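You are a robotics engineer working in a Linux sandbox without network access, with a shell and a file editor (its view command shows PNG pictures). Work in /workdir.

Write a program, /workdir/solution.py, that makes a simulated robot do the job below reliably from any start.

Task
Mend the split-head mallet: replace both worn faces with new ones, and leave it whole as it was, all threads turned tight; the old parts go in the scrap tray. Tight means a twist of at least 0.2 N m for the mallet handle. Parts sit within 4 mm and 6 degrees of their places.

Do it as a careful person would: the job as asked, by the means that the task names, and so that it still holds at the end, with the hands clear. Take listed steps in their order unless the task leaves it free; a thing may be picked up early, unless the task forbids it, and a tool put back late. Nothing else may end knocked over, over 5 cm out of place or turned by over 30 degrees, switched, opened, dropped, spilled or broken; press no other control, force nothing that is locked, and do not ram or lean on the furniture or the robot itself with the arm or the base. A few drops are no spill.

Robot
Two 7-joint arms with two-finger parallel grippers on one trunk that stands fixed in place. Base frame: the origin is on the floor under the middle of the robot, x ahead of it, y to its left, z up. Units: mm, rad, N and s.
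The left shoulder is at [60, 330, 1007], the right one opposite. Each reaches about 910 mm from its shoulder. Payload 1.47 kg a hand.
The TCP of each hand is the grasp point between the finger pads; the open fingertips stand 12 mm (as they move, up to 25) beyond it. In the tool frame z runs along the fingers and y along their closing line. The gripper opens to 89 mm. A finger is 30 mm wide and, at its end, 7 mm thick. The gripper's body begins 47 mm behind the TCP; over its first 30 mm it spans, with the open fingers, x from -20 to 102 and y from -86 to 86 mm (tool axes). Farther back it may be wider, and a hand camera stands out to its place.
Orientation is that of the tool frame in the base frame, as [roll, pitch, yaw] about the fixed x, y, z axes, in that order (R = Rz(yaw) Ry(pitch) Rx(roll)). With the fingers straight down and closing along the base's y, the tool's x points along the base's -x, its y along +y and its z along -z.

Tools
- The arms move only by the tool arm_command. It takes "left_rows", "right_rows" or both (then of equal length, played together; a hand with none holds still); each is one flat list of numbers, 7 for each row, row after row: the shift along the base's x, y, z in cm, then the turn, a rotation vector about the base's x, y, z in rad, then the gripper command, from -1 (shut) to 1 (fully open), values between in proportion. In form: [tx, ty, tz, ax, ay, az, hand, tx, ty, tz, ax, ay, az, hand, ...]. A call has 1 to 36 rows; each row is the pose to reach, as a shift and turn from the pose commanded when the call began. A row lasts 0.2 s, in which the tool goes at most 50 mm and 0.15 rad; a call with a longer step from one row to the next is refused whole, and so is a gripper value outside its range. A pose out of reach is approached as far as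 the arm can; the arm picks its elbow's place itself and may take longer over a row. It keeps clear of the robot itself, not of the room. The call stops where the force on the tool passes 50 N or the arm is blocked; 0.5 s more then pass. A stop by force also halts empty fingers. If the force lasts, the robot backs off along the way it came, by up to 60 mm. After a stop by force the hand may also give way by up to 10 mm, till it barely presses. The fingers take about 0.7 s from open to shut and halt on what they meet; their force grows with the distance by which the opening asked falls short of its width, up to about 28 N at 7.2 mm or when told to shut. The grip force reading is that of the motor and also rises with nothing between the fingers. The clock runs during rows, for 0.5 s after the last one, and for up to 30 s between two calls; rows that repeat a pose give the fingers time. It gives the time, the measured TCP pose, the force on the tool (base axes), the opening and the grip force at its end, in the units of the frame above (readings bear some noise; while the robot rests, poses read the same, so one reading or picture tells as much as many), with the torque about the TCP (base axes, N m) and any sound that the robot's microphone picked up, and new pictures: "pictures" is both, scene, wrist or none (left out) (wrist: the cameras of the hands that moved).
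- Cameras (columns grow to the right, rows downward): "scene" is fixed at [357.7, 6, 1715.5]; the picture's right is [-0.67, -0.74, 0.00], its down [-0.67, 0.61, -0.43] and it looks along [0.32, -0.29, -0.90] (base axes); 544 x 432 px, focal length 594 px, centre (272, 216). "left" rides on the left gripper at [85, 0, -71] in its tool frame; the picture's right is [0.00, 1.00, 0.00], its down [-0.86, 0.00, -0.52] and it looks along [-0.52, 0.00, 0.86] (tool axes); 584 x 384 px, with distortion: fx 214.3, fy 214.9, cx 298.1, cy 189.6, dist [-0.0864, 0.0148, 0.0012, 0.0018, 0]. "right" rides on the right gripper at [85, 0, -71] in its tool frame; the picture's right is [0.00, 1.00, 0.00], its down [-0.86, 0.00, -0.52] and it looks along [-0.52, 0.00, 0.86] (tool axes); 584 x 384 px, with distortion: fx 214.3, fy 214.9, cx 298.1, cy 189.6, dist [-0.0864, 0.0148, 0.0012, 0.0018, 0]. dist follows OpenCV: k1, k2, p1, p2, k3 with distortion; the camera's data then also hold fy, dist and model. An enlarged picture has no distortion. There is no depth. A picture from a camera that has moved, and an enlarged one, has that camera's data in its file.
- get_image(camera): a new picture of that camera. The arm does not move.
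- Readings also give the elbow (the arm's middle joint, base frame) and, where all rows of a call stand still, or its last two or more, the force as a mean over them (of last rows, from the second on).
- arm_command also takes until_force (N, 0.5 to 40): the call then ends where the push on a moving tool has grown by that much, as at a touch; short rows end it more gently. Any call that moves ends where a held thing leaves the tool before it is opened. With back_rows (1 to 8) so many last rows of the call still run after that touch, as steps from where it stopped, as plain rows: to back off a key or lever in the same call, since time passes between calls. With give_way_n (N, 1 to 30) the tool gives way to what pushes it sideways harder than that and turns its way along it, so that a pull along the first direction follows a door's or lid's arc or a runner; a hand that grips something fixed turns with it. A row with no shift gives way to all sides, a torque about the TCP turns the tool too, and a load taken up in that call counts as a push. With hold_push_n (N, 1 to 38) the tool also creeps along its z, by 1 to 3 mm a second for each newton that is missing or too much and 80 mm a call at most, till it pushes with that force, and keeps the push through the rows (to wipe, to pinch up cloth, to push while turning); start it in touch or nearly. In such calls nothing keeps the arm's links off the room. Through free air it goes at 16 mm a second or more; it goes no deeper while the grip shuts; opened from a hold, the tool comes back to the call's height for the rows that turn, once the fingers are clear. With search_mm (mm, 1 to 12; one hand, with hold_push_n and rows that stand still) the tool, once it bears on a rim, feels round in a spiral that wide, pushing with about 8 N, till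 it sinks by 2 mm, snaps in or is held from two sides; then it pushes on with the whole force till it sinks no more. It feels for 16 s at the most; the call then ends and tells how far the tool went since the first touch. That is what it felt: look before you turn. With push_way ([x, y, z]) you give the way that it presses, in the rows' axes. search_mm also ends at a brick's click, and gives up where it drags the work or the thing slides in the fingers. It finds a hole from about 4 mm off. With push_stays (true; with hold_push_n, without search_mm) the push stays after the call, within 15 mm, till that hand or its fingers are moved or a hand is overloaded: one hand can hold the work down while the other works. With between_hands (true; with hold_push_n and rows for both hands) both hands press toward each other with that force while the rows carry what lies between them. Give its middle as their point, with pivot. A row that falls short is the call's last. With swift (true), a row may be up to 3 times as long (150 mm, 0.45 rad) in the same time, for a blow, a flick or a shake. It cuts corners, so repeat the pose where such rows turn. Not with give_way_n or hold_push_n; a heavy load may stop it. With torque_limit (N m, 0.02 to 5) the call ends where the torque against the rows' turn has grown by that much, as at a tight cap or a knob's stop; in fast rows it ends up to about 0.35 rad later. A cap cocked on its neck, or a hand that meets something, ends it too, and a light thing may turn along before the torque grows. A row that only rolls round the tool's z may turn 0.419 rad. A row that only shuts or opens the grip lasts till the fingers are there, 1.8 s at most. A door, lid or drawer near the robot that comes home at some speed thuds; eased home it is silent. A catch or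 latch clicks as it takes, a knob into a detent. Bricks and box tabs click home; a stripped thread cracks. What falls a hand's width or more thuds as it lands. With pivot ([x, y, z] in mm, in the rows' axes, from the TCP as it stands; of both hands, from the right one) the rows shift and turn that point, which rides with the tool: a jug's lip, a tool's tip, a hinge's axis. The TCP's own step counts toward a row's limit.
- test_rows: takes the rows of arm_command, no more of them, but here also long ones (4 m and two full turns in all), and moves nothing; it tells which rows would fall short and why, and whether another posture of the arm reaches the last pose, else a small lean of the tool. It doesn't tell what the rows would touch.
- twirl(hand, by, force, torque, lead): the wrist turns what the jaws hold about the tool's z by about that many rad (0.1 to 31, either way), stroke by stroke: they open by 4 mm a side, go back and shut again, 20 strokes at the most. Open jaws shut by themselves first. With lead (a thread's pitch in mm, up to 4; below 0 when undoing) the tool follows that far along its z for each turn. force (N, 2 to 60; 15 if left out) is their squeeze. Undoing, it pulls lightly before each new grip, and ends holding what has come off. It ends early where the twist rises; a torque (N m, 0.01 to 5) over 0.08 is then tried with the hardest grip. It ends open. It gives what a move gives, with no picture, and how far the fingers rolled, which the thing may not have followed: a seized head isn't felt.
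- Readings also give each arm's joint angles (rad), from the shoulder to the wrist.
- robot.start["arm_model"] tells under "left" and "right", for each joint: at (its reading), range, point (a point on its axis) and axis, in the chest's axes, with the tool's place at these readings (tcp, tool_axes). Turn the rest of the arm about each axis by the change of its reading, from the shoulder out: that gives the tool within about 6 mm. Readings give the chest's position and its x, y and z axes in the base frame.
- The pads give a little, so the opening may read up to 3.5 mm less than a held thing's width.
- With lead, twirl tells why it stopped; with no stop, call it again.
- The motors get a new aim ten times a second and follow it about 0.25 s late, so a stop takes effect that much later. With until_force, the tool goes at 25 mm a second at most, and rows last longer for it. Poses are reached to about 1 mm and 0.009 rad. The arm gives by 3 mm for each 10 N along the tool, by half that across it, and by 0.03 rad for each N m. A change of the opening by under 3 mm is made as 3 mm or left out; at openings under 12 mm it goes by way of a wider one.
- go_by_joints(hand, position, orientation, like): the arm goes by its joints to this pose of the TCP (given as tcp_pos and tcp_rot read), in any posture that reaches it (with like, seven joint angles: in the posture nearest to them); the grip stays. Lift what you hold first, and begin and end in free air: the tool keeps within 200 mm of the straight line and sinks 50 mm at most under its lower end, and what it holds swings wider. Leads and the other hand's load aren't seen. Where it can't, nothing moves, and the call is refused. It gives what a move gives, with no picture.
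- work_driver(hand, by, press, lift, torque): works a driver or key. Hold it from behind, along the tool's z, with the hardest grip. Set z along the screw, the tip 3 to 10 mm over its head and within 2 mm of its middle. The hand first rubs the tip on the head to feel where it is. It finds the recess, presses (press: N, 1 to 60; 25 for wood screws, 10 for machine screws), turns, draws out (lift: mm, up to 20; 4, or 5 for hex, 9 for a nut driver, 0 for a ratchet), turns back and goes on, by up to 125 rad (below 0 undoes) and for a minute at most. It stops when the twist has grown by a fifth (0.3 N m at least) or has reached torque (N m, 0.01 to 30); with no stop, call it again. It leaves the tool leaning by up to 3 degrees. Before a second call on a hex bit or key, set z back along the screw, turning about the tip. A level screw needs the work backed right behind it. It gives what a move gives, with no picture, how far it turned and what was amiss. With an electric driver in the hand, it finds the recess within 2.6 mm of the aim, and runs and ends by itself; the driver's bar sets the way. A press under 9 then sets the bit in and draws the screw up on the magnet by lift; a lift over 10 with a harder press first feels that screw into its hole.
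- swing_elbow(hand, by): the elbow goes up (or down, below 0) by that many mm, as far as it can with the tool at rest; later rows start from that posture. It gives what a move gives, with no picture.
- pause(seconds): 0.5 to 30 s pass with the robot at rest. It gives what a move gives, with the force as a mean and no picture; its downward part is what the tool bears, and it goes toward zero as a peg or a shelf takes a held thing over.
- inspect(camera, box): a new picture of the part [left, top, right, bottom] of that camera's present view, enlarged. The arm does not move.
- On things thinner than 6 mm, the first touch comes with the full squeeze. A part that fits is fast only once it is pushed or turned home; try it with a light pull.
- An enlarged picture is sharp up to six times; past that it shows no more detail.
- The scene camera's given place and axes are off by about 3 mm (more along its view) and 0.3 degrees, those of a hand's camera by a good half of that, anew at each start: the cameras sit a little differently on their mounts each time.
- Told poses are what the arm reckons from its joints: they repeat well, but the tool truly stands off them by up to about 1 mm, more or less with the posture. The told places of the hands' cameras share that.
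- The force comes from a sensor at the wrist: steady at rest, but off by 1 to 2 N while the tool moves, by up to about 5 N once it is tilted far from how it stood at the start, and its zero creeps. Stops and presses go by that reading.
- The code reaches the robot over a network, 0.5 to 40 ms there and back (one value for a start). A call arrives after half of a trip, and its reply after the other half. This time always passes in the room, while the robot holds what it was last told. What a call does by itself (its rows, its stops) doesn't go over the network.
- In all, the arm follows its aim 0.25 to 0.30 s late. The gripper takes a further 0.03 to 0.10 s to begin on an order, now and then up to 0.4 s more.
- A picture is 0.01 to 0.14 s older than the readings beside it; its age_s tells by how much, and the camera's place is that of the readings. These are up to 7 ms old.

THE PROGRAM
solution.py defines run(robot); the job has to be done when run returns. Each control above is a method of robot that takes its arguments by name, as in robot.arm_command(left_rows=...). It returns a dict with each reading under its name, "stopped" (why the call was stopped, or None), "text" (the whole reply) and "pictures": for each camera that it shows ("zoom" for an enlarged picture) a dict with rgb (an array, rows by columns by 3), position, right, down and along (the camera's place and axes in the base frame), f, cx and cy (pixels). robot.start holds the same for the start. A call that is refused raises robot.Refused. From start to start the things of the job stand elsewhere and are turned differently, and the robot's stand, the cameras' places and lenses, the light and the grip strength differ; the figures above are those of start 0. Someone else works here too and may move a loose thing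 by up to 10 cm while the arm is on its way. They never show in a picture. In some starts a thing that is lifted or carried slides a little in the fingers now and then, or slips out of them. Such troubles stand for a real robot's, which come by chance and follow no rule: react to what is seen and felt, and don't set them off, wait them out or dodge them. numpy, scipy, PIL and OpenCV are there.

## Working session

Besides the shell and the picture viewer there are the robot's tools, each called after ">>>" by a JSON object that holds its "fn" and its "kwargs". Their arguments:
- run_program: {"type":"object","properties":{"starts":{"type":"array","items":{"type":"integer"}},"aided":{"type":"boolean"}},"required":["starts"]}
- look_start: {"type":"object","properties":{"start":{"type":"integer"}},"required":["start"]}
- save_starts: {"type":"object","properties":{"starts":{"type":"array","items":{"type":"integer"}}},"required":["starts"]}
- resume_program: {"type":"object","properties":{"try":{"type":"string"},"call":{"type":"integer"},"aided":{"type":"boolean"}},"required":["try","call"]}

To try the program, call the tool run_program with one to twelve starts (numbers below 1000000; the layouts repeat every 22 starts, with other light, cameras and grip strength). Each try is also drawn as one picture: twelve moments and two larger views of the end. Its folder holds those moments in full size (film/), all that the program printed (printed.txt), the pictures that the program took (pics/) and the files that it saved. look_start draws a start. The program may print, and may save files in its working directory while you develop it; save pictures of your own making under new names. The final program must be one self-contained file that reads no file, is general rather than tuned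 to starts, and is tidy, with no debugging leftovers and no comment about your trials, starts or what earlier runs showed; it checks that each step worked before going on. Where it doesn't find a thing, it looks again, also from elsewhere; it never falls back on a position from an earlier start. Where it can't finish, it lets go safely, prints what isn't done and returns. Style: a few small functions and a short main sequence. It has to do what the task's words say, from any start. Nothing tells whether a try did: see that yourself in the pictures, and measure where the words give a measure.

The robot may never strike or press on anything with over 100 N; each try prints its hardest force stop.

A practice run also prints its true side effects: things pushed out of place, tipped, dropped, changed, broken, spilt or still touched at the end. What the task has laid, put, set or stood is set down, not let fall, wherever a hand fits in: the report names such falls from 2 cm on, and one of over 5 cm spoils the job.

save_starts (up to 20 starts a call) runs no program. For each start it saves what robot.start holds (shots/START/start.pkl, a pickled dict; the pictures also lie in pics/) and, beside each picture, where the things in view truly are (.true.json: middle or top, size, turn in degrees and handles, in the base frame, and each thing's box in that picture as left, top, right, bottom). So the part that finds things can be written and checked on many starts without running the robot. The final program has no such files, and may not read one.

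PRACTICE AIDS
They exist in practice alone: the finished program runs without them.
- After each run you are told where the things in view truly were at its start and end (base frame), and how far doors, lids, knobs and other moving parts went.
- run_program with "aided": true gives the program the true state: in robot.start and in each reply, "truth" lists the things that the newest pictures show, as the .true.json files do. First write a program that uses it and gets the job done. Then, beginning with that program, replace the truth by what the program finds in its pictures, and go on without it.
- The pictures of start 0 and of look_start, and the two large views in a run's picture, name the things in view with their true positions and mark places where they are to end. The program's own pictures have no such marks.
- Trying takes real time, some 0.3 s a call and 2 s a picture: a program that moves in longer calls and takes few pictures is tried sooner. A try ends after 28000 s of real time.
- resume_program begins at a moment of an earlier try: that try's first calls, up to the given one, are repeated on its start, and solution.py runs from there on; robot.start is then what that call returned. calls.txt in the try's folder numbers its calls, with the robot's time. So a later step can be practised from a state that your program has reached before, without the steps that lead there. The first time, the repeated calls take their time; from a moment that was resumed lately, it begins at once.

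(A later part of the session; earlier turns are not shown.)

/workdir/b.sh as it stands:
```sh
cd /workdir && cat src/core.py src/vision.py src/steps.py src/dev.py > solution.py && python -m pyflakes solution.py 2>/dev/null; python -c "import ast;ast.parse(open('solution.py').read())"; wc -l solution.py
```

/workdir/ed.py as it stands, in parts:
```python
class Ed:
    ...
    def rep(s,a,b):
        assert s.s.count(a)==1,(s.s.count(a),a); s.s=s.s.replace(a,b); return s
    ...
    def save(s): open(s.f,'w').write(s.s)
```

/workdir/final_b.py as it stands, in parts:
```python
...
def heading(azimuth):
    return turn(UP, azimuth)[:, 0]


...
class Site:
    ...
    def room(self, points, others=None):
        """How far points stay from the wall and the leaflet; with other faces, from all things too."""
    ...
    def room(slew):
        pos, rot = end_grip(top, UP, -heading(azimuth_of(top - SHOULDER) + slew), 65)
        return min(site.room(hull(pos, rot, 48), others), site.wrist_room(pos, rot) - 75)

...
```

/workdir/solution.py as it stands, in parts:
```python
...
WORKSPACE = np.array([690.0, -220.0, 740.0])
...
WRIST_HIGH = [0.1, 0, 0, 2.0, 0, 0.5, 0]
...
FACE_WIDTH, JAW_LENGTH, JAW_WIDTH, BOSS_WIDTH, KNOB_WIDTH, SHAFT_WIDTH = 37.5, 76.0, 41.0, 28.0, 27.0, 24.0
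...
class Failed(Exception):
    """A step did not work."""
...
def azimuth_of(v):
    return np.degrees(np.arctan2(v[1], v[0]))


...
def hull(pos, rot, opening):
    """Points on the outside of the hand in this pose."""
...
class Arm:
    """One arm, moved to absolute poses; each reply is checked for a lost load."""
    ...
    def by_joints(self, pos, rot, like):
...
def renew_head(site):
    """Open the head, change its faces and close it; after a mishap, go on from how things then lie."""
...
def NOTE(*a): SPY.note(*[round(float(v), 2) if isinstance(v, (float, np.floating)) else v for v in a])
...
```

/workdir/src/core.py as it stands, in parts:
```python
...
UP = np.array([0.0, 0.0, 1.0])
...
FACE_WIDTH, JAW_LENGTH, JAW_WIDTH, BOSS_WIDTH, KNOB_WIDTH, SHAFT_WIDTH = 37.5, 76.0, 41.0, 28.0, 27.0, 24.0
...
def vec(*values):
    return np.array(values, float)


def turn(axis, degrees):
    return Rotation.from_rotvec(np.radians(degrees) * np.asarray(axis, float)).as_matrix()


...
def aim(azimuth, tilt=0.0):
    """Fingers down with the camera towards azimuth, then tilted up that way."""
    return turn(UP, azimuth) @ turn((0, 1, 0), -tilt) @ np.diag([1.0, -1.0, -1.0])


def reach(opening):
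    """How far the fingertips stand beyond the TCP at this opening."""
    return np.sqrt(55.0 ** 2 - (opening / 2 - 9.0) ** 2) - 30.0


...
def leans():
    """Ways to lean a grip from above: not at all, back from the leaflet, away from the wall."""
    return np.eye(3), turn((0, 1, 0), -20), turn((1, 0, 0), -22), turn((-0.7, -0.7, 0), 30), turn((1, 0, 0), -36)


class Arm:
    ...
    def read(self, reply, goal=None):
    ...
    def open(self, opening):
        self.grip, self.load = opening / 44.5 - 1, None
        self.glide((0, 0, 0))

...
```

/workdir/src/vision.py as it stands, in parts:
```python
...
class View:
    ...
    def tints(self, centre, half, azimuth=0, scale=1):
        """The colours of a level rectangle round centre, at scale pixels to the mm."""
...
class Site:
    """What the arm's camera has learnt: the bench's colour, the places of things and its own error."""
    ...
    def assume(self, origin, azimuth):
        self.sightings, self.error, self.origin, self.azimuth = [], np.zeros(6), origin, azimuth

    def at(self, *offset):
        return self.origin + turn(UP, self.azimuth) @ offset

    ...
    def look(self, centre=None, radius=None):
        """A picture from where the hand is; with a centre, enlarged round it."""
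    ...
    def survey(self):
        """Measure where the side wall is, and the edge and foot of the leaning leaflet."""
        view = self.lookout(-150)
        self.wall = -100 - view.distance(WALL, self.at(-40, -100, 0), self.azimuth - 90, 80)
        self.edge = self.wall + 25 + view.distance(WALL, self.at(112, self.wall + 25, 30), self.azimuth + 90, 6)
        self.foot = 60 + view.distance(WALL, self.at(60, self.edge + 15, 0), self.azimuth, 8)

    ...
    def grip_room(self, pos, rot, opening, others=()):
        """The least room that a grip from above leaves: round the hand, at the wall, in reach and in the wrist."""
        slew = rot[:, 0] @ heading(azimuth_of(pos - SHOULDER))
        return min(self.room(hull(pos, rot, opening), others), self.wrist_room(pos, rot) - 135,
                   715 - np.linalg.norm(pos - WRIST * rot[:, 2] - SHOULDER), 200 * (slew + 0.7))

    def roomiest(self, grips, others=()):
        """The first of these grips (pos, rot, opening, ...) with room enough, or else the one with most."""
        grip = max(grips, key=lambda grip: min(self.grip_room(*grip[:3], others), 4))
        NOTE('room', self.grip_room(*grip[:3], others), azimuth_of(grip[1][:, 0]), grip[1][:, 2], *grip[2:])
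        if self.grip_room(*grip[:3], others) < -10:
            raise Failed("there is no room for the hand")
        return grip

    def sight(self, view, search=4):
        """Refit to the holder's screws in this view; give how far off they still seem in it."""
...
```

```bash
cd /workdir/runs/043_start197 && n=$(grep -n "RETRY" log.txt | head -1 | cut -d: -f1); sed -n "$((n-14)),$((n+110))p" log.txt | cut -c1-210 | grep -v "rest\b" | head -120
```

```text
114 324s r run>renew_head>renew_faces>take_new_face>take_standing>by_joints [661.9, -465.8, 915.5] az-1 F [0.4, 0.0, 1.0] o 47.2 q [0.7, 0.4, -1.0, 2.2, 2.5, 0.6, -2.3] 
116 inspect r take_new_face>take_standing>look
# face [ 683.46 -465.65  773.18] 0.78
117 327s r run>renew_head>renew_faces>take_new_face>take_standing>move [671.8, -464.7, 829.1] az-1 F [0.4, 0.3, 0.8] o 47.2 q [0.6, 0.7, -0.9, 2.1, 2.7, 0.8, -2.4] 
119 inspect r take_new_face>take_standing>look
# face [ 683.73 -465.55  773.18] 0.71
120 330s r run>renew_head>renew_faces>take_new_face>take_standing>move [672.2, -465.4, 783.9] az-1 F [0.4, 0.2, 1.1] o 47.2 q [0.5, 0.8, -0.8, 2.1, 2.8, 0.9, -2.4] 
121 331s r run>renew_head>renew_faces>take_new_face>take_standing>grasp [672.1, -465.3, 785.1] az-0 F [0.1, 0.3, 1.2] o 37.4 q [0.5, 0.8, -0.8, 2.1, 2.7, 0.9, -2.4] 
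122 333s r run>renew_head>renew_faces>take_new_face>take_standing>move [671.7, -465.5, 884.5] az0 F [0.0, 0.0, 0.5] o 37.4 q [0.6, 0.5, -0.9, 2.1, 2.5, 0.7, -2.3] 
123 334s r run>renew_head>renew_faces>take_new_face>take_standing>move [610.0, -451.1, 954.2] az-0 F [0.6, 0.1, 0.4] o 37.4 q [0.9, 0.1, -1.1, 2.3, 2.5, 0.4, -2.6] 
124 338s r run>renew_head>renew_faces>take_new_face>take_standing>ready>by_joints [610.7, -359.7, 939.8] az0 F [0.5, 0.2, 0.4] o 37.4 q [-0.1, 0.2, 0.0, 2.0, 0.0, 0.8, -0.1] 
125 340s r run>renew_head>renew_faces>seat_face>travel>move [656.2, -258.9, 907.6] az43 F [0.2, -0.2, 0.6] o 0.0 q [0.1, 0.5, 0.1, 1.6, -0.3, 1.0, -0.4] ng left the tool; the commanded pose is now the measured 
# RETRY the right hand has lost its part
126 341s r run>renew_head>recover [656.2, -258.6, 908.8] az42 F [0.2, -0.1, 0.5] o 0.0 q [0.1, 0.5, 0.1, 1.6, -0.3, 1.0, -0.4] 
127 343s r run>renew_head>recover>ready>by_joints [611.1, -359.3, 939.0] az0 F [0.0, 0.3, 0.5] o 0.0 q [-0.1, 0.2, 0.0, 2.0, 0.0, 0.8, -0.1] 
128 345s r run>renew_head>scrap_faces>find>look_down>travel>move [619.0, -49.5, 883.4] az26 F [0.5, 0.2, 0.7] o 0.0 q [0.3, 0.4, 0.2, 1.8, -0.2, 0.7, 0.1] 
130 inspect r find>look_down>look
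# in tray 0.34
131 348s r run>renew_head>renew_faces>find_stud>look_down>travel>move [642.3, -239.9, 883.2] az9 F [0.0, -0.3, 1.0] o 0.0 q [0.0, 0.3, 0.1, 2.0, -0.1, 0.6, 0.1] 
133 inspect r find_stud>look_down>look
# stud [ 0.87 -0.19  0.  ] 0.86 drift [0.02 0.04 0.  ] M [ 705.49 -229.91  739.19] -0.04
# seated? 1 -4.18 29.46 0.19 0
# seated? -1 6.17 -34.85 0.25 0
134 352s r run>renew_head>renew_faces>take_new_face>lookout>travel>move [589.9, -379.9, 1008.8] az-0 F [0.4, 0.0, 1.0] o 0.0 q [-0.1, -0.1, 0.0, 2.2, 0.1, 0.6, -0.1] 
136 get_image r take_new_face>lookout>look
138 inspect r renew_faces>take_new_face>look
# new [-57.94 -75.05  26.  ] [-59.45 -78.1   34.  ] 0.76 1
# approach -364 -220 93 12 5.76
139 356s r run>renew_head>renew_faces>take_new_face>take_standing>open [590.2, -380.6, 1009.9] az0 F [0.2, 0.2, 0.5] o 47.5 q [-0.1, -0.1, 0.0, 2.2, 0.1, 0.6, -0.1] 
140 359s r run>renew_head>renew_faces>take_new_face>take_standing>by_joints [609.1, -312.0, 955.0] az14 F [0.5, 0.1, 1.0] o 47.5 q [0.8, -0.0, -0.8, 2.3, 2.5, 0.4, -2.7] 
141 360s r run>renew_head>renew_faces>take_new_face>take_standing>by_joints [625.8, -313.6, 915.1] az14 F [0.3, 0.2, 0.9] o 47.5 q [0.9, 0.2, -0.9, 2.3, 2.5, 0.5, -2.6] 
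143 inspect r take_new_face>take_standing>look
# face [ 646.68 -308.95  773.19] 0.67
144 363s r run>renew_head>renew_faces>take_new_face>take_standing>move [634.8, -312.0, 829.6] az14 F [0.5, 0.2, 1.0] o 47.5 q [0.8, 0.5, -0.8, 2.3, 2.7, 0.8, -2.6] 
146 inspect r take_new_face>take_standing>look
# face [ 649.1  -302.55  773.19] 0.43
147 366s r run>renew_head>renew_faces>take_new_face>take_standing>move [637.3, -305.0, 784.7] az14 F [0.3, 0.0, 1.1] o 47.5 q [0.8, 0.7, -0.8, 2.3, 2.8, 0.9, -2.6] 
148 367s r run>renew_head>renew_faces>take_new_face>take_standing>grasp [637.3, -305.1, 784.8] az14 F [0.4, 0.1, 0.9] o 42.1 q [0.8, 0.7, -0.8, 2.3, 2.8, 0.9, -2.6] 
149 368s r run>renew_head>renew_faces>take_new_face>take_standing>grasp>open [637.4, -305.1, 784.8] az14 F [0.4, 0.3, 1.0] o 54.4 q [0.8, 0.7, -0.8, 2.3, 2.8, 0.9, -2.6] 
150 370s r run>renew_head>renew_faces>take_new_face>recover [637.0, -305.5, 909.1] az14 F [0.5, 0.2, 0.9] o 54.4 q [0.9, 0.3, -0.9, 2.3, 2.6, 0.6, -2.5] 
151 374s r run>renew_head>renew_faces>take_new_face>recover>ready>by_joints [610.5, -360.2, 939.3] az-0 F [0.3, 0.1, 0.5] o 54.4 q [-0.1, 0.2, 0.0, 2.0, -0.0, 0.8, -0.1] 
152 375s r run>renew_head>renew_faces>take_new_face>look_down>travel>move [584.1, -306.7, 883.5] az2 F [0.5, 0.2, 0.8] o 54.4 q [-0.0, 0.1, 0.1, 2.2, -0.0, 0.5, 0.0] 
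154 inspect r take_new_face>look_down>look
# lying? [-61.69 -75.29  19.  ] 0.57 None
# room 6.81 60.0 [ 0.  0. -1.] 60
155 377s r run>renew_head>renew_faces>take_new_face>take_from_bench>pluck>open [584.4, -306.8, 883.8] az3 F [0.4, 0.0, 0.8] o 59.8 q [-0.0, 0.1, 0.1, 2.2, -0.0, 0.5, 0.0] 
156 380s r renew_head>renew_faces>take_new_face>take_from_bench>pluck>travel>move [643.6, -304.9, 879.5] az60 F [0.3, -0.1, 0.3] o 59.8 q [-0.1, 0.5, 0.2, 1.7, -0.1, 1.0, -0.9] 
157 381s r run>renew_head>renew_faces>take_new_face>take_from_bench>pluck>move [644.2, -304.4, 815.7] az60 F [0.3, 0.0, 0.4] o 59.8 q [-0.1, 0.6, 0.2, 1.7, -0.1, 0.9, -0.9] 
158 385s r run>renew_head>renew_faces>take_new_face>take_from_bench>pluck>touch [643.9, -304.8, 775.4] az60 F [0.0, 0.0, 0.7] o 59.8 q [-0.1, 0.6, 0.2, 1.7, -0.1, 0.8, -0.9] 
159 386s r run>renew_head>renew_faces>take_new_face>take_from_bench>pluck>grasp [643.7, -304.9, 775.1] az60 F [-0.1, -0.1, 0.7] o 37.1 q [-0.1, 0.6, 0.2, 1.7, -0.1, 0.8, -0.9] 
160 389s r run>renew_head>renew_faces>take_new_face>take_from_bench>pluck>move [643.8, -304.6, 878.9] az60 F [0.2, 0.2, -0.2] o 37.1 q [-0.1, 0.5, 0.2, 1.7, -0.1, 1.0, -0.9] 
161 391s r renew_head>renew_faces>take_new_face>put_aside>free_spot>lookout>travel>move [589.7, -359.4, 1008.8] az0 F [0.4, 0.0, 0.4] o 37.1 q [-0.2, -0.1, 0.1, 2.2, 0.1, 0.6, -0.1] 
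163 get_image r free_spot>lookout>look
164 394s r renew_head>renew_faces>take_new_face>put_aside>set_down>travel>move [675.0, -389.5, 878.3] az0 F [0.2, 0.1, -0.1] o 37.1 q [-0.2, 0.6, 0.1, 1.5, -0.1, 1.1, -0.1] 
165 396s r run>renew_head>renew_faces>take_new_face>put_aside>set_down>move [675.8, -389.8, 809.7] az0 F [0.3, -0.2, 0.2] o 37.1 q [-0.2, 0.7, 0.1, 1.6, -0.1, 0.9, -0.1] 
166 401s r run>renew_head>renew_faces>take_new_face>put_aside>set_down>touch [676.2, -390.0, 774.8] az0 F [0.4, 0.0, 1.0] o 37.1 q [-0.2, 0.7, 0.1, 1.6, -0.1, 0.8, -0.1] ose now lies on the row's line, as far a
167 403s r run>renew_head>renew_faces>take_new_face>put_aside>set_down>touch [675.7, -390.0, 774.8] az0 F [0.2, -0.1, 1.2] o 37.1 q [-0.2, 0.7, 0.1, 1.6, -0.1, 0.8, -0.1] ose now lies on the row's line, as far 
# down [ 0.33 -0.11  5.61]
168 404s r run>renew_head>renew_faces>take_new_face>put_aside>set_down>open [675.7, -390.0, 774.7] az-0 F [0.0, 0.0, 0.7] o 47.2 q [-0.2, 0.7, 0.1, 1.6, -0.1, 0.8, -0.1] 
169 405s r run>renew_head>renew_faces>take_new_face>put_aside>set_down>move [674.8, -389.5, 878.9] az0 F [-0.2, 0.3, 0.4] o 47.2 q [-0.2, 0.6, 0.1, 1.5, -0.0, 1.1, -0.1] 
170 407s r run>renew_head>renew_faces>take_new_face>lookout>travel>move [590.2, -379.8, 1008.7] az0 F [0.5, 0.1, 0.8] o 47.2 q [-0.2, -0.1, 0.1, 2.2, 0.1, 0.6, -0.2] 
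172 get_image r take_new_face>lookout>look
174 inspect r renew_faces>take_new_face>look
# new [ -14.88 -159.01   26.  ] [ -15.52 -159.84   34.  ] 0.78 1
# approach -364 -220 93 12 43.49
175 410s r run>renew_head>renew_faces>take_new_face>take_standing>open [590.3, -379.7, 1008.6] az0 F [0.5, 0.2, 0.7] o 47.2 q [-0.2, -0.1, 0.1, 2.2, 0.1, 0.6, -0.2] 
176 413s r run>renew_head>renew_faces>take_new_face>take_standing>by_joints [608.9, -385.0, 954.9] az6 F [0.3, 0.1, 1.0] o 47.2 q [0.2, -0.0, -0.3, 2.3, 2.5, 0.4, -2.7] 
177 415s r run>renew_head>renew_faces>take_new_face>take_standing>by_joints [669.0, -391.8, 915.1] az7 F [0.4, 0.1, 0.9] o 47.2 q [0.8, 0.4, -0.9, 2.2, 2.5, 0.6, -2.4] 
179 inspect r take_new_face>take_standing>look
# face [ 689.88 -389.66  773.19] 0.79
180 417s r run>renew_head>renew_faces>take_new_face>take_standing>move [678.0, -391.8, 829.8] az6 F [0.5, 0.0, 1.0] o 47.2 q [0.7, 0.6, -0.8, 2.2, 2.7, 0.8, -2.4] 
182 inspect r take_new_face>take_standing>look
# face [ 690.02 -389.57  773.19] 0.72
183 420s r run>renew_head>renew_faces>take_new_face>take_standing>move [678.3, -392.0, 785.1] az6 F [0.3, 0.3, 1.0] o 47.2 q [0.6, 0.8, -0.8, 2.1, 2.7, 0.9, -2.4] 
184 421s r run>renew_head>renew_faces>take_new_face>take_standing>grasp [678.0, -391.8, 785.0] az6 F [0.3, 0.0, 0.9] o 37.4 q [0.6, 0.8, -0.8, 2.1, 2.7, 0.9, -2.4] 
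185 423s r run>renew_head>renew_faces>take_new_face>take_standing>move [678.0, -391.1, 885.2] az6 F [0.2, 0.3, 0.5] o 37.4 q [0.7, 0.5, -0.9, 2.2, 2.5, 0.7, -2.4] 
186 424s r run>renew_head>renew_faces>take_new_face>take_standing>move [608.3, -384.6, 954.5] az6 F [0.5, 0.3, 0.6] o 37.4 q [0.9, -0.0, -1.0, 2.3, 2.5, 0.4, -2.7] 
187 427s r run>renew_head>renew_faces>take_new_face>take_standing>ready>by_joints [639.4, -305.1, 977.7] az22 F [0.6, 0.1, 0.6] o 0.0 q [0.5, 0.1, -0.5, 2.2, 0.7, 0.4, -0.9] ng left the tool; the commanded pose
188 428s r run>renew_head>renew_faces>take_new_face>recover [638.9, -304.7, 977.2] az22 F [0.5, 0.3, 0.6] o 0.0 q [0.5, 0.1, -0.5, 2.2, 0.7, 0.4, -0.9] 
189 430s r run>renew_head>renew_faces>take_new_face>recover>ready>by_joints [610.6, -360.0, 939.0] az0 F [0.0, 0.3, 1.1] o 0.0 q [-0.1, 0.2, 0.1, 2.0, 0.0, 0.8, -0.1] 
190 431s r run>renew_head>renew_faces>take_new_face>look_down>travel>move [627.6, -382.8, 883.7] az-6 F [0.6, 0.3, 0.7] o 0.0 q [-0.1, 0.3, 0.0, 2.0, -0.0, 0.6, 0.0] 
192 inspect r take_new_face>look_down>look
# lying? [ -17.88 -148.09   19.  ] 0.16 85
193 434s r run>renew_head>renew_faces>take_new_face>lookout>travel>move [590.2, -230.2, 1009.3] az-0 F [0.3, -0.2, 0.5] o 0.0 q [0.1, -0.1, 0.1, 2.1, -0.1, 0.6, 0.3] 
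195 get_image r take_new_face>lookout>look
197 inspect r renew_faces>take_new_face>look
# new [-57.93 -88.05  26.  ] [-59.12 -87.89  34.  ] 0.79 1
# approach -364 -220 93 36 12.66
198 437s r run>renew_head>renew_faces>take_new_face>take_standing>open [590.5, -230.1, 1009.5] az-0 F [0.2, -0.1, 0.6] o 47.5 q [0.1, -0.1, 0.1, 2.1, -0.1, 0.6, 0.3] 
199 441s r run>renew_head>renew_faces>take_new_face>take_standing>by_joints [611.3, -325.3, 954.7] az37 F [0.4, 0.4, 0.9] o 47.5 q [0.8, 0.1, -1.0, 2.3, 1.8, 0.8, -2.3] 
200 442s r run>renew_head>renew_faces>take_new_face>take_standing>by_joints [629.6, -330.7, 915.2] az37 F [0.4, 0.1, 1.2] o 47.5 q [0.7, 0.3, -1.0, 2.3, 1.9, 1.0, -2.3] 
202 inspect r take_new_face>take_standing>look
# face [ 646.83 -317.13  773.19] 0.82
203 445s r run>renew_head>renew_faces>take_new_face>take_standing>move [637.2, -324.2, 829.6] az37 F [0.4, 0.4, 1.1] o 47.5 q [0.6, 0.6, -0.8, 2.2, 2.1, 1.2, -2.4] 
205 inspect r take_new_face>take_standing>look
# face [ 646.74 -316.92  773.19] 0.8
206 447s r run>renew_head>renew_faces>take_new_face>take_standing>move [636.5, -324.1, 784.4] az37 F [0.4, 0.3, 1.1] o 47.5 q [0.5, 0.7, -0.8, 2.2, 2.2, 1.2, -2.5] 
207 449s r run>renew_head>renew_faces>take_new_face>take_standing>grasp [636.5, -324.2, 784.7] az37 F [0.2, 0.3, 1.4] o 37.4 q [0.5, 0.7, -0.8, 2.2, 2.2, 1.2, -2.5] 
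208 451s r run>renew_head>renew_faces>take_new_face>take_standing>move [636.5, -324.3, 885.2] az37 F [0.3, 0.4, 0.4] o 37.4 q [0.6, 0.4, -0.9, 2.3, 2.0, 1.1, -2.4] 
209 452s r run>renew_head>renew_faces>take_new_face>take_standing>move [610.1, -325.6, 954.9] az37 F [0.3, 0.2, 0.8] o 37.4 q [0.8, 0.1, -1.0, 2.3, 1.8, 0.8, -2.3] 
210 456s r run>renew_head>renew_faces>take_new_face>take_standing>ready>by_joints [611.0, -359.8, 939.5] az0 F [0.1, 0.2, -0.1] o 37.4 q [-0.1, 0.2, 0.0, 2.0, 0.0, 0.8, -0.1] 
211 459s r run>renew_head>renew_faces>seat_face>travel>move [702.6, -159.3, 876.7] az84 F [0.1, 0.4, -0.3] o 37.4 q [0.3, 0.8, 0.2, 1.2, -0.6, 1.2, -0.8] 
212 460s r run>renew_head>renew_faces>seat_face>move [702.6, -159.3, 796.8] az84 F [0.1, -0.2, -0.1] o 37.4 q [0.3, 0.9, 0.1, 1.3, -0.7, 1.1, -0.8] 
213 465s r run>renew_head>renew_faces>seat_face>touch [702.8, -167.7, 796.8] az84 F [0.1, 0.8, 0.1] o 37.4 q [0.3, 0.9, 0.1, 1.3, -0.7, 1.1, -0.8] ose now lies on the row's line, as far along as the tool got
214 466s r run>renew_head>renew_faces>seat_face>touch [702.8, -167.7, 796.5] az84 F [0.0, 1.1, 0.1] o 37.4 q [0.3, 0.9, 0.1, 1.3, -0.7, 1.1, -0.8] ose now lies on the row's line, as far along as the tool got
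215 467s r run>renew_head>renew_faces>seat_face>move [702.8, -167.7, 796.5] az84 F [0.0, 0.9, 0.2] o 37.4 q [0.3, 0.9, 0.1, 1.3, -0.7, 1.1, -0.8] 
```

```bash
cd /workdir && cat > sweep.py <<'EOF'
import numpy as np, sys, pickle
src = open('src/core.py').read() + open('src/vision.py').read() + open('src/steps.py').read()
G = {'NOTE': lambda *a: None}; exec(src, G); globals().update(G)
def mk(My, wall, edge, foot, tray=None):
    s = Site.__new__(Site); s.origin = vec(705, My, 740); s.azimuth = 0; s.wall, s.edge, s.foot = wall, edge, foot; s.tray = tray; return s
def options(site, middle, axis, L):
    azimuths = np.arange(0, 360, 30) if axis is None else axis + np.arange(0, 360, 90)
    return [(middle + (reach(FACE_WIDTH) - 7) * lean @ UP, lean @ aim(azimuth), opening, i, azimuth) for i, lean in enumerate(L) for opening in (60, 50) for azimuth in azimuths]
def best(site, middle, axis, L):
    g = max(options(site, middle, axis, L), key=lambda g: min(site.grip_room(*g[:3], []), 4))
    return site.grip_room(*g[:3], []), g
if __name__ == '__main__':
    s = mk(-230, -364, -220, 93, vec(674, -22, 764))
    L0 = list(leans()); L1 = L0 + [turn((0, 1, 0), -35)]
    for L in (L0, L1):
        r, g = best(s, vec(779, -391, 759), 92, L); print('room %.1f' % r, 'lean', g[3], 'az', g[4], 'opening', g[2])
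    for name, L in (('now', L0), ('new', L1)):
        print(name, 'against the foot; rows: axis 0,30,60,90,120,150,standing; columns y')
        ys = np.arange(-240, 281, 40); print('    ', ys)
        for axis in (0, 30, 60, 90, 120, 150, None):
            a = np.radians(axis or 0); ext = 19 if axis is None else 17 * abs(np.cos(a)) + 19 * abs(np.sin(a))
            print(axis, [int(best(s, s.at(93 - ext, y, 19), axis, L)[0]) for y in ys])
EOF
python sweep.py
```

```text
room -5.9 lean 1 az 92 opening 50
room 11.1 lean 5 az 362 opening 60
now against the foot; rows: axis 0,30,60,90,120,150,standing; columns y
     [-240 -200 -160 -120  -80  -40    0   40   80  120  160  200  240  280]
0 [-2, -7, -7, -7, -7, -9, -10, -10, -7, -7, -7, -7, -7, -20]
30 [4, -2, -2, -2, -2, -4, -11, -7, -2, -2, -2, -2, -2, -14]
60 [14, 2, -1, -1, -2, -2, -5, -5, 0, 2, 2, 2, 2, -13]
90 [0, -5, -5, -5, -5, -11, -11, -11, -5, -5, -5, -5, -5, -18]
120 [4, -2, -2, -2, -2, -5, -10, -6, -2, -2, -2, -2, -2, -13]
150 [13, 2, -2, -2, -2, -3, -5, -4, 1, 2, 2, 2, 2, -14]
None [9, -2, -5, -5, -5, -7, -6, -5, -2, -2, -2, -2, -2, -18]
new against the foot; rows: axis 0,30,60,90,120,150,standing; columns y
     [-240 -200 -160 -120  -80  -40    0   40   80  120  160  200  240  280]
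0 [-2, 9, 9, 9, 7, 2, -3, 2, 7, 9, 9, 9, 9, 9]
30 [4, 6, 6, 6, 2, -4, -11, 1, 6, 4, 4, 4, 6, 6]
60 [14, 7, 7, 7, 7, 0, -5, -5, 3, 7, 7, 4, 4, 4]
90 [0, 11, 11, 11, 7, 2, -1, 2, 7, 11, 11, 11, 11, 11]
120 [4, 7, 7, 7, 3, -5, -10, 0, 7, 4, 4, 4, 7, 7]
150 [13, 6, 6, 6, 6, 1, -5, -4, 2, 6, 6, 4, 4, 4]
None [9, 11, 11, 11, 7, 2, -1, 2, 7, 11, 11, 11, 11, 11]
```

```bash
cd /workdir && cat > sweep2.py <<'EOF'
from sweep import *
import multiprocessing as mp
L0 = list(leans())
back = lambda a: turn((0, 1, 0), -a)
S = {'now': L0, '+35': L0 + [back(35)], '+35+diag': L0 + [back(35), turn((0.7, -0.7, 0), 35), turn((-0.7, -0.7, 0), 42)],
     'ring': L0 + [back(35), turn((0.7, -0.7, 0), 35), turn((-0.7, -0.7, 0), 42), turn((1, 0, 0), 25), turn((0,1,0), 20)]}
def rest(s, rng):
    # roll from a random spot until something is met
    while True:
        p = vec(rng.uniform(-130, 80), rng.uniform(-300, 120), 19); axis = rng.uniform(0, 180); d = heading(axis + 90 * rng.choice([-1, 1]))
        def gap(p):
            pts = p + np.array([a * heading(axis) + b * heading(axis + 90) for a in (-17, 0, 17) for b in (-19, 19)])
            pts = np.r_[pts, p + np.array([a * heading(axis) + b * heading(axis + 90) - 15 * UP for a in (-17, 0, 17) for b in (-11, 11)])]
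            return s.room(s.origin + pts, [])
        if gap(p) < 0: continue
        n = 0
        while gap(p + 2 * d) > 0 and -165 < p[0] < 210 and p[1] < 300: p = p + 2 * d
        if -165 < p[0] < 210 and p[1] < 300: return p, axis
def job(seed):
    rng = np.random.default_rng(seed); My = rng.choice([-230, -180, -130]); foot = rng.uniform(80, 105)
    s = mk(My, -364, rng.uniform(-260, -120), foot, vec(rng.uniform(620, 700), My + rng.uniform(150, 210), 764))
    p, axis = rest(s, rng)
    return [*p[:2], axis, *[best(s, s.origin + p, axis, L)[0] for L in S.values()]]
if __name__ == '__main__':
    R = np.array(mp.Pool(8).map(job, range(600)))
    for i, k in enumerate(S): print(k, [(t, round((R[:, 3 + i] < t).mean(), 3)) for t in (0, -3, -10)])
    np.set_printoptions(precision=0, suppress=True)
    B = R[R[:, 4] < -2]; print(B[np.argsort(B[:, 1])][::2])
EOF
time python sweep2.py; cat src/drop.py | head -50
```

```text
now [(0, np.float64(0.475)), (-3, np.float64(0.327)), (-10, np.float64(0.077))]
+35 [(0, np.float64(0.317)), (-3, np.float64(0.15)), (-10, np.float64(0.063))]
+35+diag [(0, np.float64(0.263)), (-3, np.float64(0.117)), (-10, np.float64(0.01))]
ring [(0, np.float64(0.255)), (-3, np.float64(0.117)), (-10, np.float64(0.01))]
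[[  71. -344.  178.   -2.   -2.    1.    1.]
 [ 116. -342.   75.  -20.  -20.  -10.  -10.]
 [ 136. -341.   68.  -18.  -18.  -10.  -10.]
 [  76. -340.   19.  -12.  -12.   -3.   -3.]
 [ 142. -340.   61.  -17.  -17.   -1.   -1.]
 [ 159. -339.   59.  -17.  -17.   -1.   -1.]
 [ 132. -339.   21.  -17.  -17.   -3.   -3.]
 [  93. -339.   29.  -16.  -16.   -5.   -5.]
 [  71. -339.   24.   -7.   -7.   -4.   -4.]
 [ 138. -339.   26.  -16.  -16.   -4.   -4.]
 [  32. -339.   51.   -4.   -4.   -3.   -3.]
 [  64. -339.   57.   -2.   -2.   -1.   -1.]
 [ 141. -338.   38.  -16.  -16.   -7.   -7.]
 [ 110. -338.   40.  -16.  -16.   -6.   -6.]
 [  14. -338.  129.   -5.   -5.   -5.   -5.]
 [ 105. -338.   38.  -16.  -16.   -6.   -6.]
 [  94. -338.   23.  -16.  -16.   -3.   -3.]
 [-108. -338.  137.   -4.   -4.   -4.   -4.]
 [  69. -338.   41.   -5.   -5.   -5.   -5.]
 [ 110. -338.   37.  -16.  -16.   -6.   -6.]
 [  70. -338.   46.   -4.   -4.   -4.   -4.]
 [ -67. -338.  128.   -5.   -5.   -5.   -5.]
 [ -19. -338.   46.   -4.   -4.   -4.   -4.]
 [  51. -338.   34.   -5.   -5.   -5.   -5.]
 [ 165. -338.   49.  -15.  -15.   -3.   -3.]
 [  56. -338.   44.   -4.   -4.   -4.   -4.]
 [  48. -338.   35.   -5.   -5.   -5.   -5.]
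 [ 102. -338.   34.  -15.  -15.   -5.   -5.]
 [ -85. -338.  139.   -3.   -3.   -3.   -3.]
 [-120. -338.  139.   -3.   -3.   -3.   -3.]
 [ -55. -338.  142.   -3.   -3.   -2.   -2.]
 [  64. -338.   52.   -5.   -5.   -2.   -2.]
 [ 173. -338.   36.  -16.  -16.   -5.   -5.]
 [ 145. -337.   31.  -15.  -15.   -4.   -4.]
 [ -26. -337.   38.   -5.   -5.   -5.   -5.]
 [ 112. -337.   39.  -15.  -15.   -6.   -6.]
 [ -55. -337.  135.   -3.   -3.   -3.   -3.]
 [ 173. -337.   34.  -16.  -16.   -5.   -5.]
 [  79. -231.   96.   -7.   -2.   -2.   -2.]
 [ 134. -228.  139.   -7.   -7.   -7.   -7.]
 [ 116. -191.  138.   -3.   -3.   -3.   -3.]
 [ 116. -167.  114.  -14.   -6.   -6.   -6.]
 [ 145. -146.  123.  -16.  -16.  -16.  -16.]
 [ 137. -143.   97.  -18.   -8.   -8.   -8.]
 [-117.  -82.   44.   -3.   -3.   -1.   -1.]
 [-119.  -81.   55.   -3.   -3.   -3.   -3.]
 [-130.  -80.   29.   -3.   -3.    1.    1.]
 [-136.  -80.   36.   -3.   -3.   -1.   -1.]
 [-144.  -80.   26.   -2.   -2.    2.    2.]
 [-106.  -55.  102.   -3.   -3.   -3.   -3.]
 [ -67.  -23.  150.   -4.   -2.   -0.   -0.]
 [  65.    6.  102.   -5.   -5.   -1.   -1.]
 [ -91.   51.   68.   -3.   -3.   -2.   -2.]
 [  62.   59.  165.   -7.   -6.   -2.   -2.]
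 [  67.   70.   67.   -4.   -2.   -2.   -2.]
 [  51.   74.    4.   -3.   -3.   -2.   -2.]
 [  75.   82.   65.   -3.   -2.   -2.   -2.]
 [   3.  142.   52.   -3.   -3.   -2.   -2.]]


import random as _random
DROP = {}          # name of a function on the stack at the grasp -> chance
_rnd = _random.Random(); _state = dict(t=None, n=0)
_glide, _grasp, _by_joints = Arm.glide, Arm.grasp, Arm.by_joints
def _g(self, *a, **k):
    _state['t'] = None
    _grasp(self, *a, **k)
    names = [f.name for f in _tb.extract_stack()]
    if self.hand == 'right' and 'find_stud' not in names and 'shift_jaw' not in names and _state['n'] < DROP.get('most', 99) and _rnd.random() < max([0] + [p for n, p in DROP.items() if n in names]):
        _state['t'] = _rnd.uniform(DROP.get('lo', 0.7), DROP.get('hi', 3.8)); _state['n'] += 1
def _gl(self, shift, spin=(0, 0, 0), step=35.0, **options):
    if _state['t'] is None or not self.load or self.hand != 'right' or options: return _glide(self, shift, spin, step, **options)
    shift, spin = vec(*shift), vec(*spin)
    count = int(min(36, 1 + max(np.linalg.norm(shift) / step, np.linalg.norm(spin) / 0.13)))
    if _state['t'] > 0.2 * count + 0.5:
        _state['t'] -= 0.2 * count + 0.5; return _glide(self, shift, spin, step)
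    m = min(int(_state['t'] / 0.2), count - 1); _state['t'] = None; g = min((self.opening + 14) / 44.5 - 1, 1)
    rows = [float(v) for i, k in enumerate(np.arange(1, count + 1) / count) for v in (*(k * shift / 10), *(k * spin), -1 if i < m else g)]
    NOTE('DROP', m, count, self.goal + shift * m / count)
    self.robot.arm_command(right_rows=rows[:7 * (m + 2)]); self.robot.pause(seconds=0.5)
    self.read(self.robot.arm_command(right_rows=[0, 0, 0, 0, 0, 0, -1]))
def _bj(self, *a):
    if _state['t'] is not None and self.load and self.hand == 'right': _state['t'] = 0; _gl(self, (0, 0, 0))
    return _by_joints(self, *a)
Arm.grasp, Arm.glide, Arm.by_joints = _g, _gl, _bj
real	0m26.662s
user	0m51.492s
sys	0m0.166s
```

```bash
cd /workdir && python - <<'EOF'
from ed import Ed
e = Ed('src/core.py')
e.rep('''    return np.eye(3), turn((0, 1, 0), -20), turn((1, 0, 0), -22), turn((-0.7, -0.7, 0), 30), turn((1, 0, 0), -36)
''', '''    ways = (0, 0), (-90, 20), (180, 22), (-135, 30), (180, 36), (-90, 35), (-135, 42), (-45, 35)
    return [turn(heading(axis), angle) for axis, angle in ways]
''')
e.save()
EOF
grep -n "def roomiest" -A9 src/vision.py; grep -n "self.tray, self.parked" src/vision.py; cat ed.py
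```

```text
209:    def roomiest(self, grips, others=()):
210-        """The first of these grips (pos, rot, opening, ...) with room enough, or else the one with most."""
211-        grip = max(grips, key=lambda grip: min(self.grip_room(*grip[:3], others), 4))
212-        NOTE('room', self.grip_room(*grip[:3], others), azimuth_of(grip[1][:, 0]), grip[1][:, 2], *grip[2:])
213-        if self.grip_room(*grip[:3], others) < -10:
214-            raise Failed("there is no room for the hand")
215-        return grip
216-
217-    def sight(self, view, search=4):
218-        """Refit to the holder's screws in this view; give how far off they still seem in it."""
113:        self.arm, self.wood, self.wall, self.tray, self.parked = arm, np.zeros(3), -np.inf, None, False
class Ed:
    def __init__(s,f): s.f=f; s.s=open(f).read()
    def rep(s,a,b):
        assert s.s.count(a)==1,(s.s.count(a),a); s.s=s.s.replace(a,b); return s
    def between(s,a,b,new):
        i=s.s.index(a); j=s.s.index(b,i); s.s=s.s[:i]+new+s.s[j:]; return s
    def save(s): open(s.f,'w').write(s.s)
```

```bash
cd /workdir && python - <<'EOF'
from ed import Ed
e = Ed('src/vision.py')
e.rep('''        """The first of these grips (pos, rot, opening, ...) with room enough, or else the one with most."""
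        grip = max(grips, key=lambda grip: min(self.grip_room(*grip[:3], others), 4))
        NOTE('room', self.grip_room(*grip[:3], others), azimuth_of(grip[1][:, 0]), grip[1][:, 2], *grip[2:])
        if self.grip_room(*grip[:3], others) < -10:
            raise Failed("there is no room for the hand")
        return grip
''', '''        """The first untried one of these grips (pos, rot, opening, ...) with room enough, or else the roomiest."""
        def room(grip):
            again = any(np.abs(hull(*grip[:3]) - tried).max() < 12 for tried in self.tried)
            return -np.inf if again else min(self.grip_room(*grip[:3], others), 4)

        grip = max(grips, key=room)
        NOTE('room', self.grip_room(*grip[:3], others), azimuth_of(grip[1][:, 0]), grip[1][:, 2], *grip[2:])
        if room(grip) < -10:
            raise Failed("there is no room for the hand")
        self.tried.append(hull(*grip[:3]))
        return grip
''')
e.rep('''        self.arm, self.wood, self.wall, self.tray, self.parked = arm, np.zeros(3), -np.inf, None, False
''', '''        self.arm, self.wood, self.wall = arm, np.zeros(3), -np.inf
        self.tray, self.parked, self.tried = None, False, []
''')
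e.save()
EOF
cat > src/x10.py <<'EOF'

def _run(robot):
    right, left = Arm(robot, "right"), Arm(robot, "left"); site = Site(right)
    left.grip, left.load = -1.0, SHAFT_WIDTH - 5; right.grip = right.opening / 44.5 - 1
    right.by_joints(WORKSPACE + (-110, -30, 350), aim(0, 30), WRIST_HIGH)
    view = site.look(); site.wood = np.median(view.tints(WORKSPACE, (110, 220)), axis=(1, 2))
    site.assume(vec(705, -230, 739.2), 0); site.sight(site.look(site.at(0, 0, 10), 80), search=11)
    site.survey(); site.parked = True
    print(renew_head(site))
EOF
sh b.sh; cat src/x10.py >> solution.py
```

```text
1084 solution.py
```

>>> {"fn": "resume_program", "kwargs": {"try": "042_start197", "call": 186, "aided": false}}

```text
start 197: the program ran to its end; ended at 589 s after 120 calls; force stops 0; side effects: sm handle is still touched; picture: runs/044_start197/film.png
truly, at the start (base frame, mm): new face middle [751.0, -499.0, 757.0], turned -128.0 degrees; new face middle [683.0, -466.0, 757.0], turned -165.0 degrees; mallet jaw middle [705.0, -230.0, 793.0], turned -90.0 degrees; mallet handle middle [705.0, -230.0, 917.0], turned -90.0 degrees; worn face middle [705.0, -195.0, 776.0], turned -177.0 degrees; worn face middle [705.0, -265.0, 776.0], turned -165.0 degrees; scrap top [674.0, -22.0, 744.0], turned -98.0 degrees
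truly, at the end (base frame, mm): new face middle [706.0, -265.0, 776.0], turned 0.0 degrees; new face middle [705.0, -195.0, 776.0], turned 0.0 degrees; mallet jaw middle [706.0, -230.0, 793.0], turned -90.0 degrees; worn face middle [671.0, -54.0, 763.0], turned -6.0 degrees; worn face middle [679.0, -7.0, 763.0], turned -7.0 degrees; scrap top [674.0, -22.0, 744.0], turned -98.0 degrees; mallet crown middle [705.0, -230.0, 787.0], turned -90.0 degrees; mallet leaflet middle [844.0, -234.0, 890.0], turned -88.0 degrees; nail set middle [684.0, 116.0, 756.0], turned -90.0 degrees; green curved claw hammer middle [690.0, 214.0, 751.0], turned -90.0 degrees; yellow tack hammer middle [678.0, 348.0, 748.0], turned -90.0 degrees; scrap tray middle [674.0, -22.0, 753.0], turned -98.0 degrees; hammer peg middle [622.0, 461.0, 782.0], turned -90.0 degrees; hammer peg middle [664.0, 461.0, 782.0], turned -90.0 degrees; hammer peg middle [706.0, 461.0, 782.0], turned -90.0 degrees; hammer peg middle [748.0, 461.0, 782.0], turned -90.0 degrees
Mishap: the right hand has not gripped its part.
[ 707.17 -228.85  739.93]
```

```bash
cd /workdir/runs/044_start197 && sed -n 1,75p log.txt | cut -c1-200 | sed 's/run>renew_head>renew_faces>//; s/renew_head>renew_faces>//' | grep -v "inspect\|get_image" | head -64
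```

```text
1 425s r _run>by_joints [579.9, -249.3, 1090.2] az-0 F [0.1, 0.1, 0.6] o 11.9 q [-0.0, -0.2, 0.2, 2.1, -0.1, 0.7, 0.2] 
2 426s r _run>look>rest [580.2, -249.8, 1090.0] az-0 F [0.3, 0.2, 0.7] o 11.9 q [-0.0, -0.2, 0.2, 2.1, -0.1, 0.7, 0.2] 
4 427s r _run>look>rest [580.2, -249.8, 1090.1] az-0 F [0.2, 0.2, 0.9] o 11.9 q [-0.0, -0.2, 0.2, 2.1, -0.1, 0.7, 0.2] 
6 429s r _run>survey>lookout>travel>move [591.0, -380.7, 1010.8] az0 F [0.5, 0.6, 0.8] o 11.9 q [-0.1, -0.1, 0.0, 2.2, 0.1, 0.6, -0.2] 
7 430s r _run>survey>lookout>look>rest [590.8, -380.8, 1010.8] az0 F [0.4, 0.2, 0.7] o 11.9 q [-0.1, -0.1, 0.0, 2.2, 0.1, 0.6, -0.2] 
9 432s r _run>renew_head>scrap_faces>find>spots>lookout>travel>move [591.9, -170.5, 1010.7] az0 F [0.2, 0.2, 0.7] o 11.9 q [0.1, -0.0, 0.3, 2.1, -0.2, 0.7, 0.5] 
10 433s r _run>renew_head>scrap_faces>find>spots>lookout>look>rest [591.6, -170.4, 1011.2] az0 F [0.3, 0.2, 0.8] o 11.9 q [0.1, -0.0, 0.3, 2.1, -0.2, 0.7, 0.5] 
12 435s r _run>renew_head>scrap_faces>find>look_down>travel>move [620.7, -51.5, 885.7] az27 F [0.2, 0.4, 0.6] o 11.9 q [0.1, 0.5, 0.4, 1.8, -0.2, 0.7, 0.1] 
13 436s r _run>renew_head>scrap_faces>find>look_down>look>rest [620.4, -52.9, 885.3] az26 F [0.1, 0.0, 0.8] o 11.9 q [0.1, 0.5, 0.4, 1.8, -0.2, 0.7, 0.1] 
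# in tray 0.34
15 438s r _find_stud>look_down>travel>move [642.4, -240.4, 885.1] az9 F [0.2, 0.5, 0.9] o 11.9 q [-0.1, 0.3, 0.2, 2.0, -0.1, 0.6, 0.1] 
16 439s r _find_stud>look_down>look>rest [642.5, -240.7, 884.9] az9 F [0.2, 0.2, 0.6] o 11.9 q [-0.1, 0.3, 0.2, 2.0, -0.1, 0.6, 0.1] 
# stud [ 0.48 -0.58  0.  ] 0.89 drift [0.02 0.04 0.  ] M [ 706.2  -228.32  739.67] -0.11
# seated? 1 0.5 37.45 0.73 90
# seated? -1 5.79 -35.2 0.24 0
18 441s r _take_new_face>lookout>travel>move [590.5, -378.7, 1010.0] az0 F [-0.1, 0.1, 0.5] o 11.9 q [-0.3, -0.1, 0.2, 2.2, 0.1, 0.6, -0.2] 
19 442s r _take_new_face>lookout>look>rest [590.5, -378.7, 1010.0] az0 F [0.5, 0.0, 0.7] o 11.9 q [-0.3, -0.1, 0.2, 2.2, 0.1, 0.6, -0.2] 
21 443s r _take_new_face>look>rest [590.6, -378.7, 1010.0] az0 F [0.3, 0.1, 0.7] o 11.9 q [-0.3, -0.1, 0.2, 2.2, 0.1, 0.6, -0.2] 
# new [  70.32 -160.86   26.  ] [  68.33 -160.66   34.  ] 0.46 0
# approach -364 -217 102 12 29.15
23 445s r _take_new_face>look_down>travel>move [691.5, -384.6, 883.4] az-4 F [0.0, 0.2, 0.6] o 11.9 q [-0.2, 0.5, 0.1, 1.8, -0.1, 0.7, 0.0] 
24 446s r _take_new_face>look_down>look>rest [691.5, -384.7, 883.4] az-4 F [-0.2, 0.1, 0.7] o 11.9 q [-0.2, 0.5, 0.1, 1.8, -0.1, 0.7, 0.0] 
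# lying? [  75.65 -161.37   19.  ] 0.67 90
# room 5.04 90.0 [ 0.57  0.   -0.82] 60
26 447s r _take_new_face>take_from_bench>pluck>open [691.5, -384.6, 883.5] az-4 F [-0.1, 0.2, 0.6] o 60.1 q [-0.2, 0.5, 0.1, 1.8, -0.1, 0.7, 0.0] 
27 450s r _take_new_face>take_from_bench>pluck>travel>move [772.0, -390.2, 879.3] az90 F [0.2, 0.1, 0.6] o 60.1 q [-0.5, 0.7, 0.4, 1.7, -0.5, 0.2, -1.3] 
28 452s r _take_new_face>take_from_bench>pluck>move [771.4, -391.0, 812.0] az90 F [0.3, 0.3, 1.1] o 60.1 q [-0.4, 0.8, 0.3, 1.7, -0.6, 0.1, -1.3] 
29 454s r _take_new_face>take_from_bench>pluck>touch [771.2, -390.2, 802.2] az90 F [-1.3, -0.2, 0.1] o 60.1 q [-0.4, 0.8, 0.3, 1.7, -0.6, 0.1, -1.2] ose now lies on the row'
30 455s r _take_new_face>take_from_bench>pluck>touch [771.0, -391.1, 797.5] az90 F [-1.3, 0.1, 0.3] o 60.1 q [-0.4, 0.8, 0.3, 1.7, -0.6, 0.1, -1.2] ose now lies on the row's
31 456s r _take_new_face>take_from_bench>pluck>touch [771.8, -390.6, 797.9] az90 F [-1.4, 0.4, 0.2] o 60.1 q [-0.4, 0.8, 0.2, 1.7, -0.6, 0.1, -1.2] ose now lies on the row's
32 458s r _take_new_face>take_from_bench>pluck>touch [771.7, -390.5, 797.8] az90 F [-1.5, 0.5, -0.1] o 60.1 q [-0.4, 0.8, 0.3, 1.7, -0.6, 0.1, -1.2] ose now lies on the row'
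33 458s r _take_new_face>take_from_bench>pluck>move [771.3, -390.7, 801.8] az90 F [-1.2, 0.0, 0.0] o 60.1 q [-0.4, 0.8, 0.3, 1.7, -0.6, 0.1, -1.2] 
34 460s r _take_new_face>take_from_bench>pluck>grasp [771.6, -390.4, 801.6] az90 F [0.3, 0.4, 0.8] o 0.0 q [-0.4, 0.8, 0.3, 1.7, -0.6, 0.1, -1.2] 
35 460s r _take_new_face>take_from_bench>pluck>grasp>open [772.0, -390.2, 803.4] az90 F [-0.1, 0.1, 2.8] o 11.5 q [-0.4, 0.8, 0.3, 1.7, -0.6, 0.1, -1.2] 
# RETRY the right hand has not gripped its part
36 462s r _run>renew_head>recover [771.6, -390.4, 908.4] az90 F [0.2, 0.2, 0.8] o 11.9 q [-0.5, 0.6, 0.5, 1.7, -0.5, 0.3, -1.3] 
37 465s r _run>renew_head>recover>ready>by_joints [610.6, -358.4, 939.4] az0 F [0.2, 0.4, 0.7] o 11.9 q [-0.1, 0.2, 0.1, 2.0, -0.0, 0.8, -0.1] 
38 467s r _run>renew_head>scrap_faces>find>look_down>travel>move [620.3, -50.2, 884.3] az27 F [0.3, 0.5, 0.9] o 11.9 q [0.2, 0.4, 0.3, 1.8, -0.2, 0.7, 0.1] 
39 468s r _run>renew_head>scrap_faces>find>look_down>look>rest [619.8, -49.8, 884.1] az27 F [0.0, 0.4, 0.8] o 11.9 q [0.2, 0.4, 0.3, 1.8, -0.2, 0.7, 0.1] 
# in tray 0.34
41 470s r _find_stud>look_down>travel>move [641.9, -237.2, 883.7] az9 F [0.1, 0.6, 0.5] o 11.9 q [0.0, 0.3, 0.2, 2.0, -0.1, 0.6, 0.1] 
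42 471s r _find_stud>look_down>look>rest [643.2, -238.0, 883.7] az9 F [0.0, 0.1, 0.6] o 11.9 q [0.0, 0.3, 0.2, 2.0, -0.1, 0.6, 0.1] 
# stud [ 0.43 -0.56  0.  ] 0.89 drift [ 0.03 -0.06  0.  ] M [ 706.28 -228.37  739.6 ] -0.1
# seated? 1 0.49 37.13 0.73 90
# seated? -1 5.79 -35.24 0.27 0
44 473s r _take_new_face>lookout>travel>move [590.9, -378.1, 1009.4] az-0 F [0.3, 0.3, 0.8] o 11.9 q [-0.1, -0.1, 0.0, 2.2, 0.1, 0.6, -0.2] 
45 474s r _take_new_face>lookout>look>rest [591.1, -377.8, 1009.4] az0 F [0.0, 0.4, 0.7] o 11.9 q [-0.1, -0.1, 0.0, 2.2, 0.1, 0.6, -0.2] 
47 475s r _take_new_face>look>rest [591.1, -377.8, 1009.4] az0 F [0.1, 0.3, 0.8] o 11.9 q [-0.1, -0.1, 0.0, 2.2, 0.1, 0.6, -0.2] 
# new [  73.29 -160.87   26.  ] [  71.62 -160.55   34.  ] 0.47 0
# approach -364 -217 102 12 25.84
49 477s r _take_new_face>look_down>travel>move [692.8, -384.2, 884.3] az-5 F [0.2, 0.1, 0.8] o 11.9 q [-0.1, 0.5, 0.0, 1.7, -0.0, 0.7, 0.0] 
50 478s r _take_new_face>look_down>look>rest [692.2, -384.1, 884.2] az-5 F [0.3, 0.2, 0.8] o 11.9 q [-0.1, 0.5, 0.0, 1.8, -0.0, 0.7, 0.0] 
# lying? [  79.23 -160.95   19.  ] 0.66 90
# room 15.66 -0.0 [ 0.57  0.   -0.82] 60
52 479s r _take_new_face>take_from_bench>pluck>open [692.2, -384.1, 884.1] az-5 F [0.2, 0.1, 0.8] o 60.1 q [-0.1, 0.5, 0.0, 1.8, -0.0, 0.7, 0.0] 
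53 481s r _take_new_face>take_from_bench>pluck>travel>move [776.0, -389.4, 880.3] az-0 F [0.1, 0.2, 0.9] o 60.1 q [-0.2, 0.6, 0.1, 1.7, 0.0, 0.2, -0.1] 
54 482s r _take_new_face>take_from_bench>pluck>move [775.9, -389.4, 812.4] az-0 F [0.2, 0.4, 0.6] o 60.1 q [-0.2, 0.7, 0.1, 1.7, 0.0, 0.1, -0.1] 
55 486s r _take_new_face>take_from_bench>pluck>touch [775.8, -389.1, 773.0] az-0 F [0.1, 0.1, 0.7] o 60.1 q [-0.2, 0.8, 0.1, 1.7, 0.0, 0.0, -0.1] 
56 487s r _take_new_face>take_from_bench>pluck>grasp [775.8, -388.8, 773.2] az0 F [0.2, 0.1, 1.1] o 33.8 q [-0.2, 0.8, 0.1, 1.7, 0.0, 0.0, -0.1] 
57 490s r _take_new_face>take_from_bench>pluck>move [775.3, -388.9, 880.5] az0 F [0.4, 0.5, 0.2] o 33.8 q [-0.2, 0.6, 0.1, 1.7, 0.0, 0.2, -0.1] 
58 492s r take_new_face>put_aside>free_spot>lookout>travel>move [590.9, -357.8, 1010.6] az0 F [0.1, 0.2, 0.1] o 33.8 q [-0.2, -0.1, 0.1, 2.2, 0.1, 0.6, -0.1] 
```

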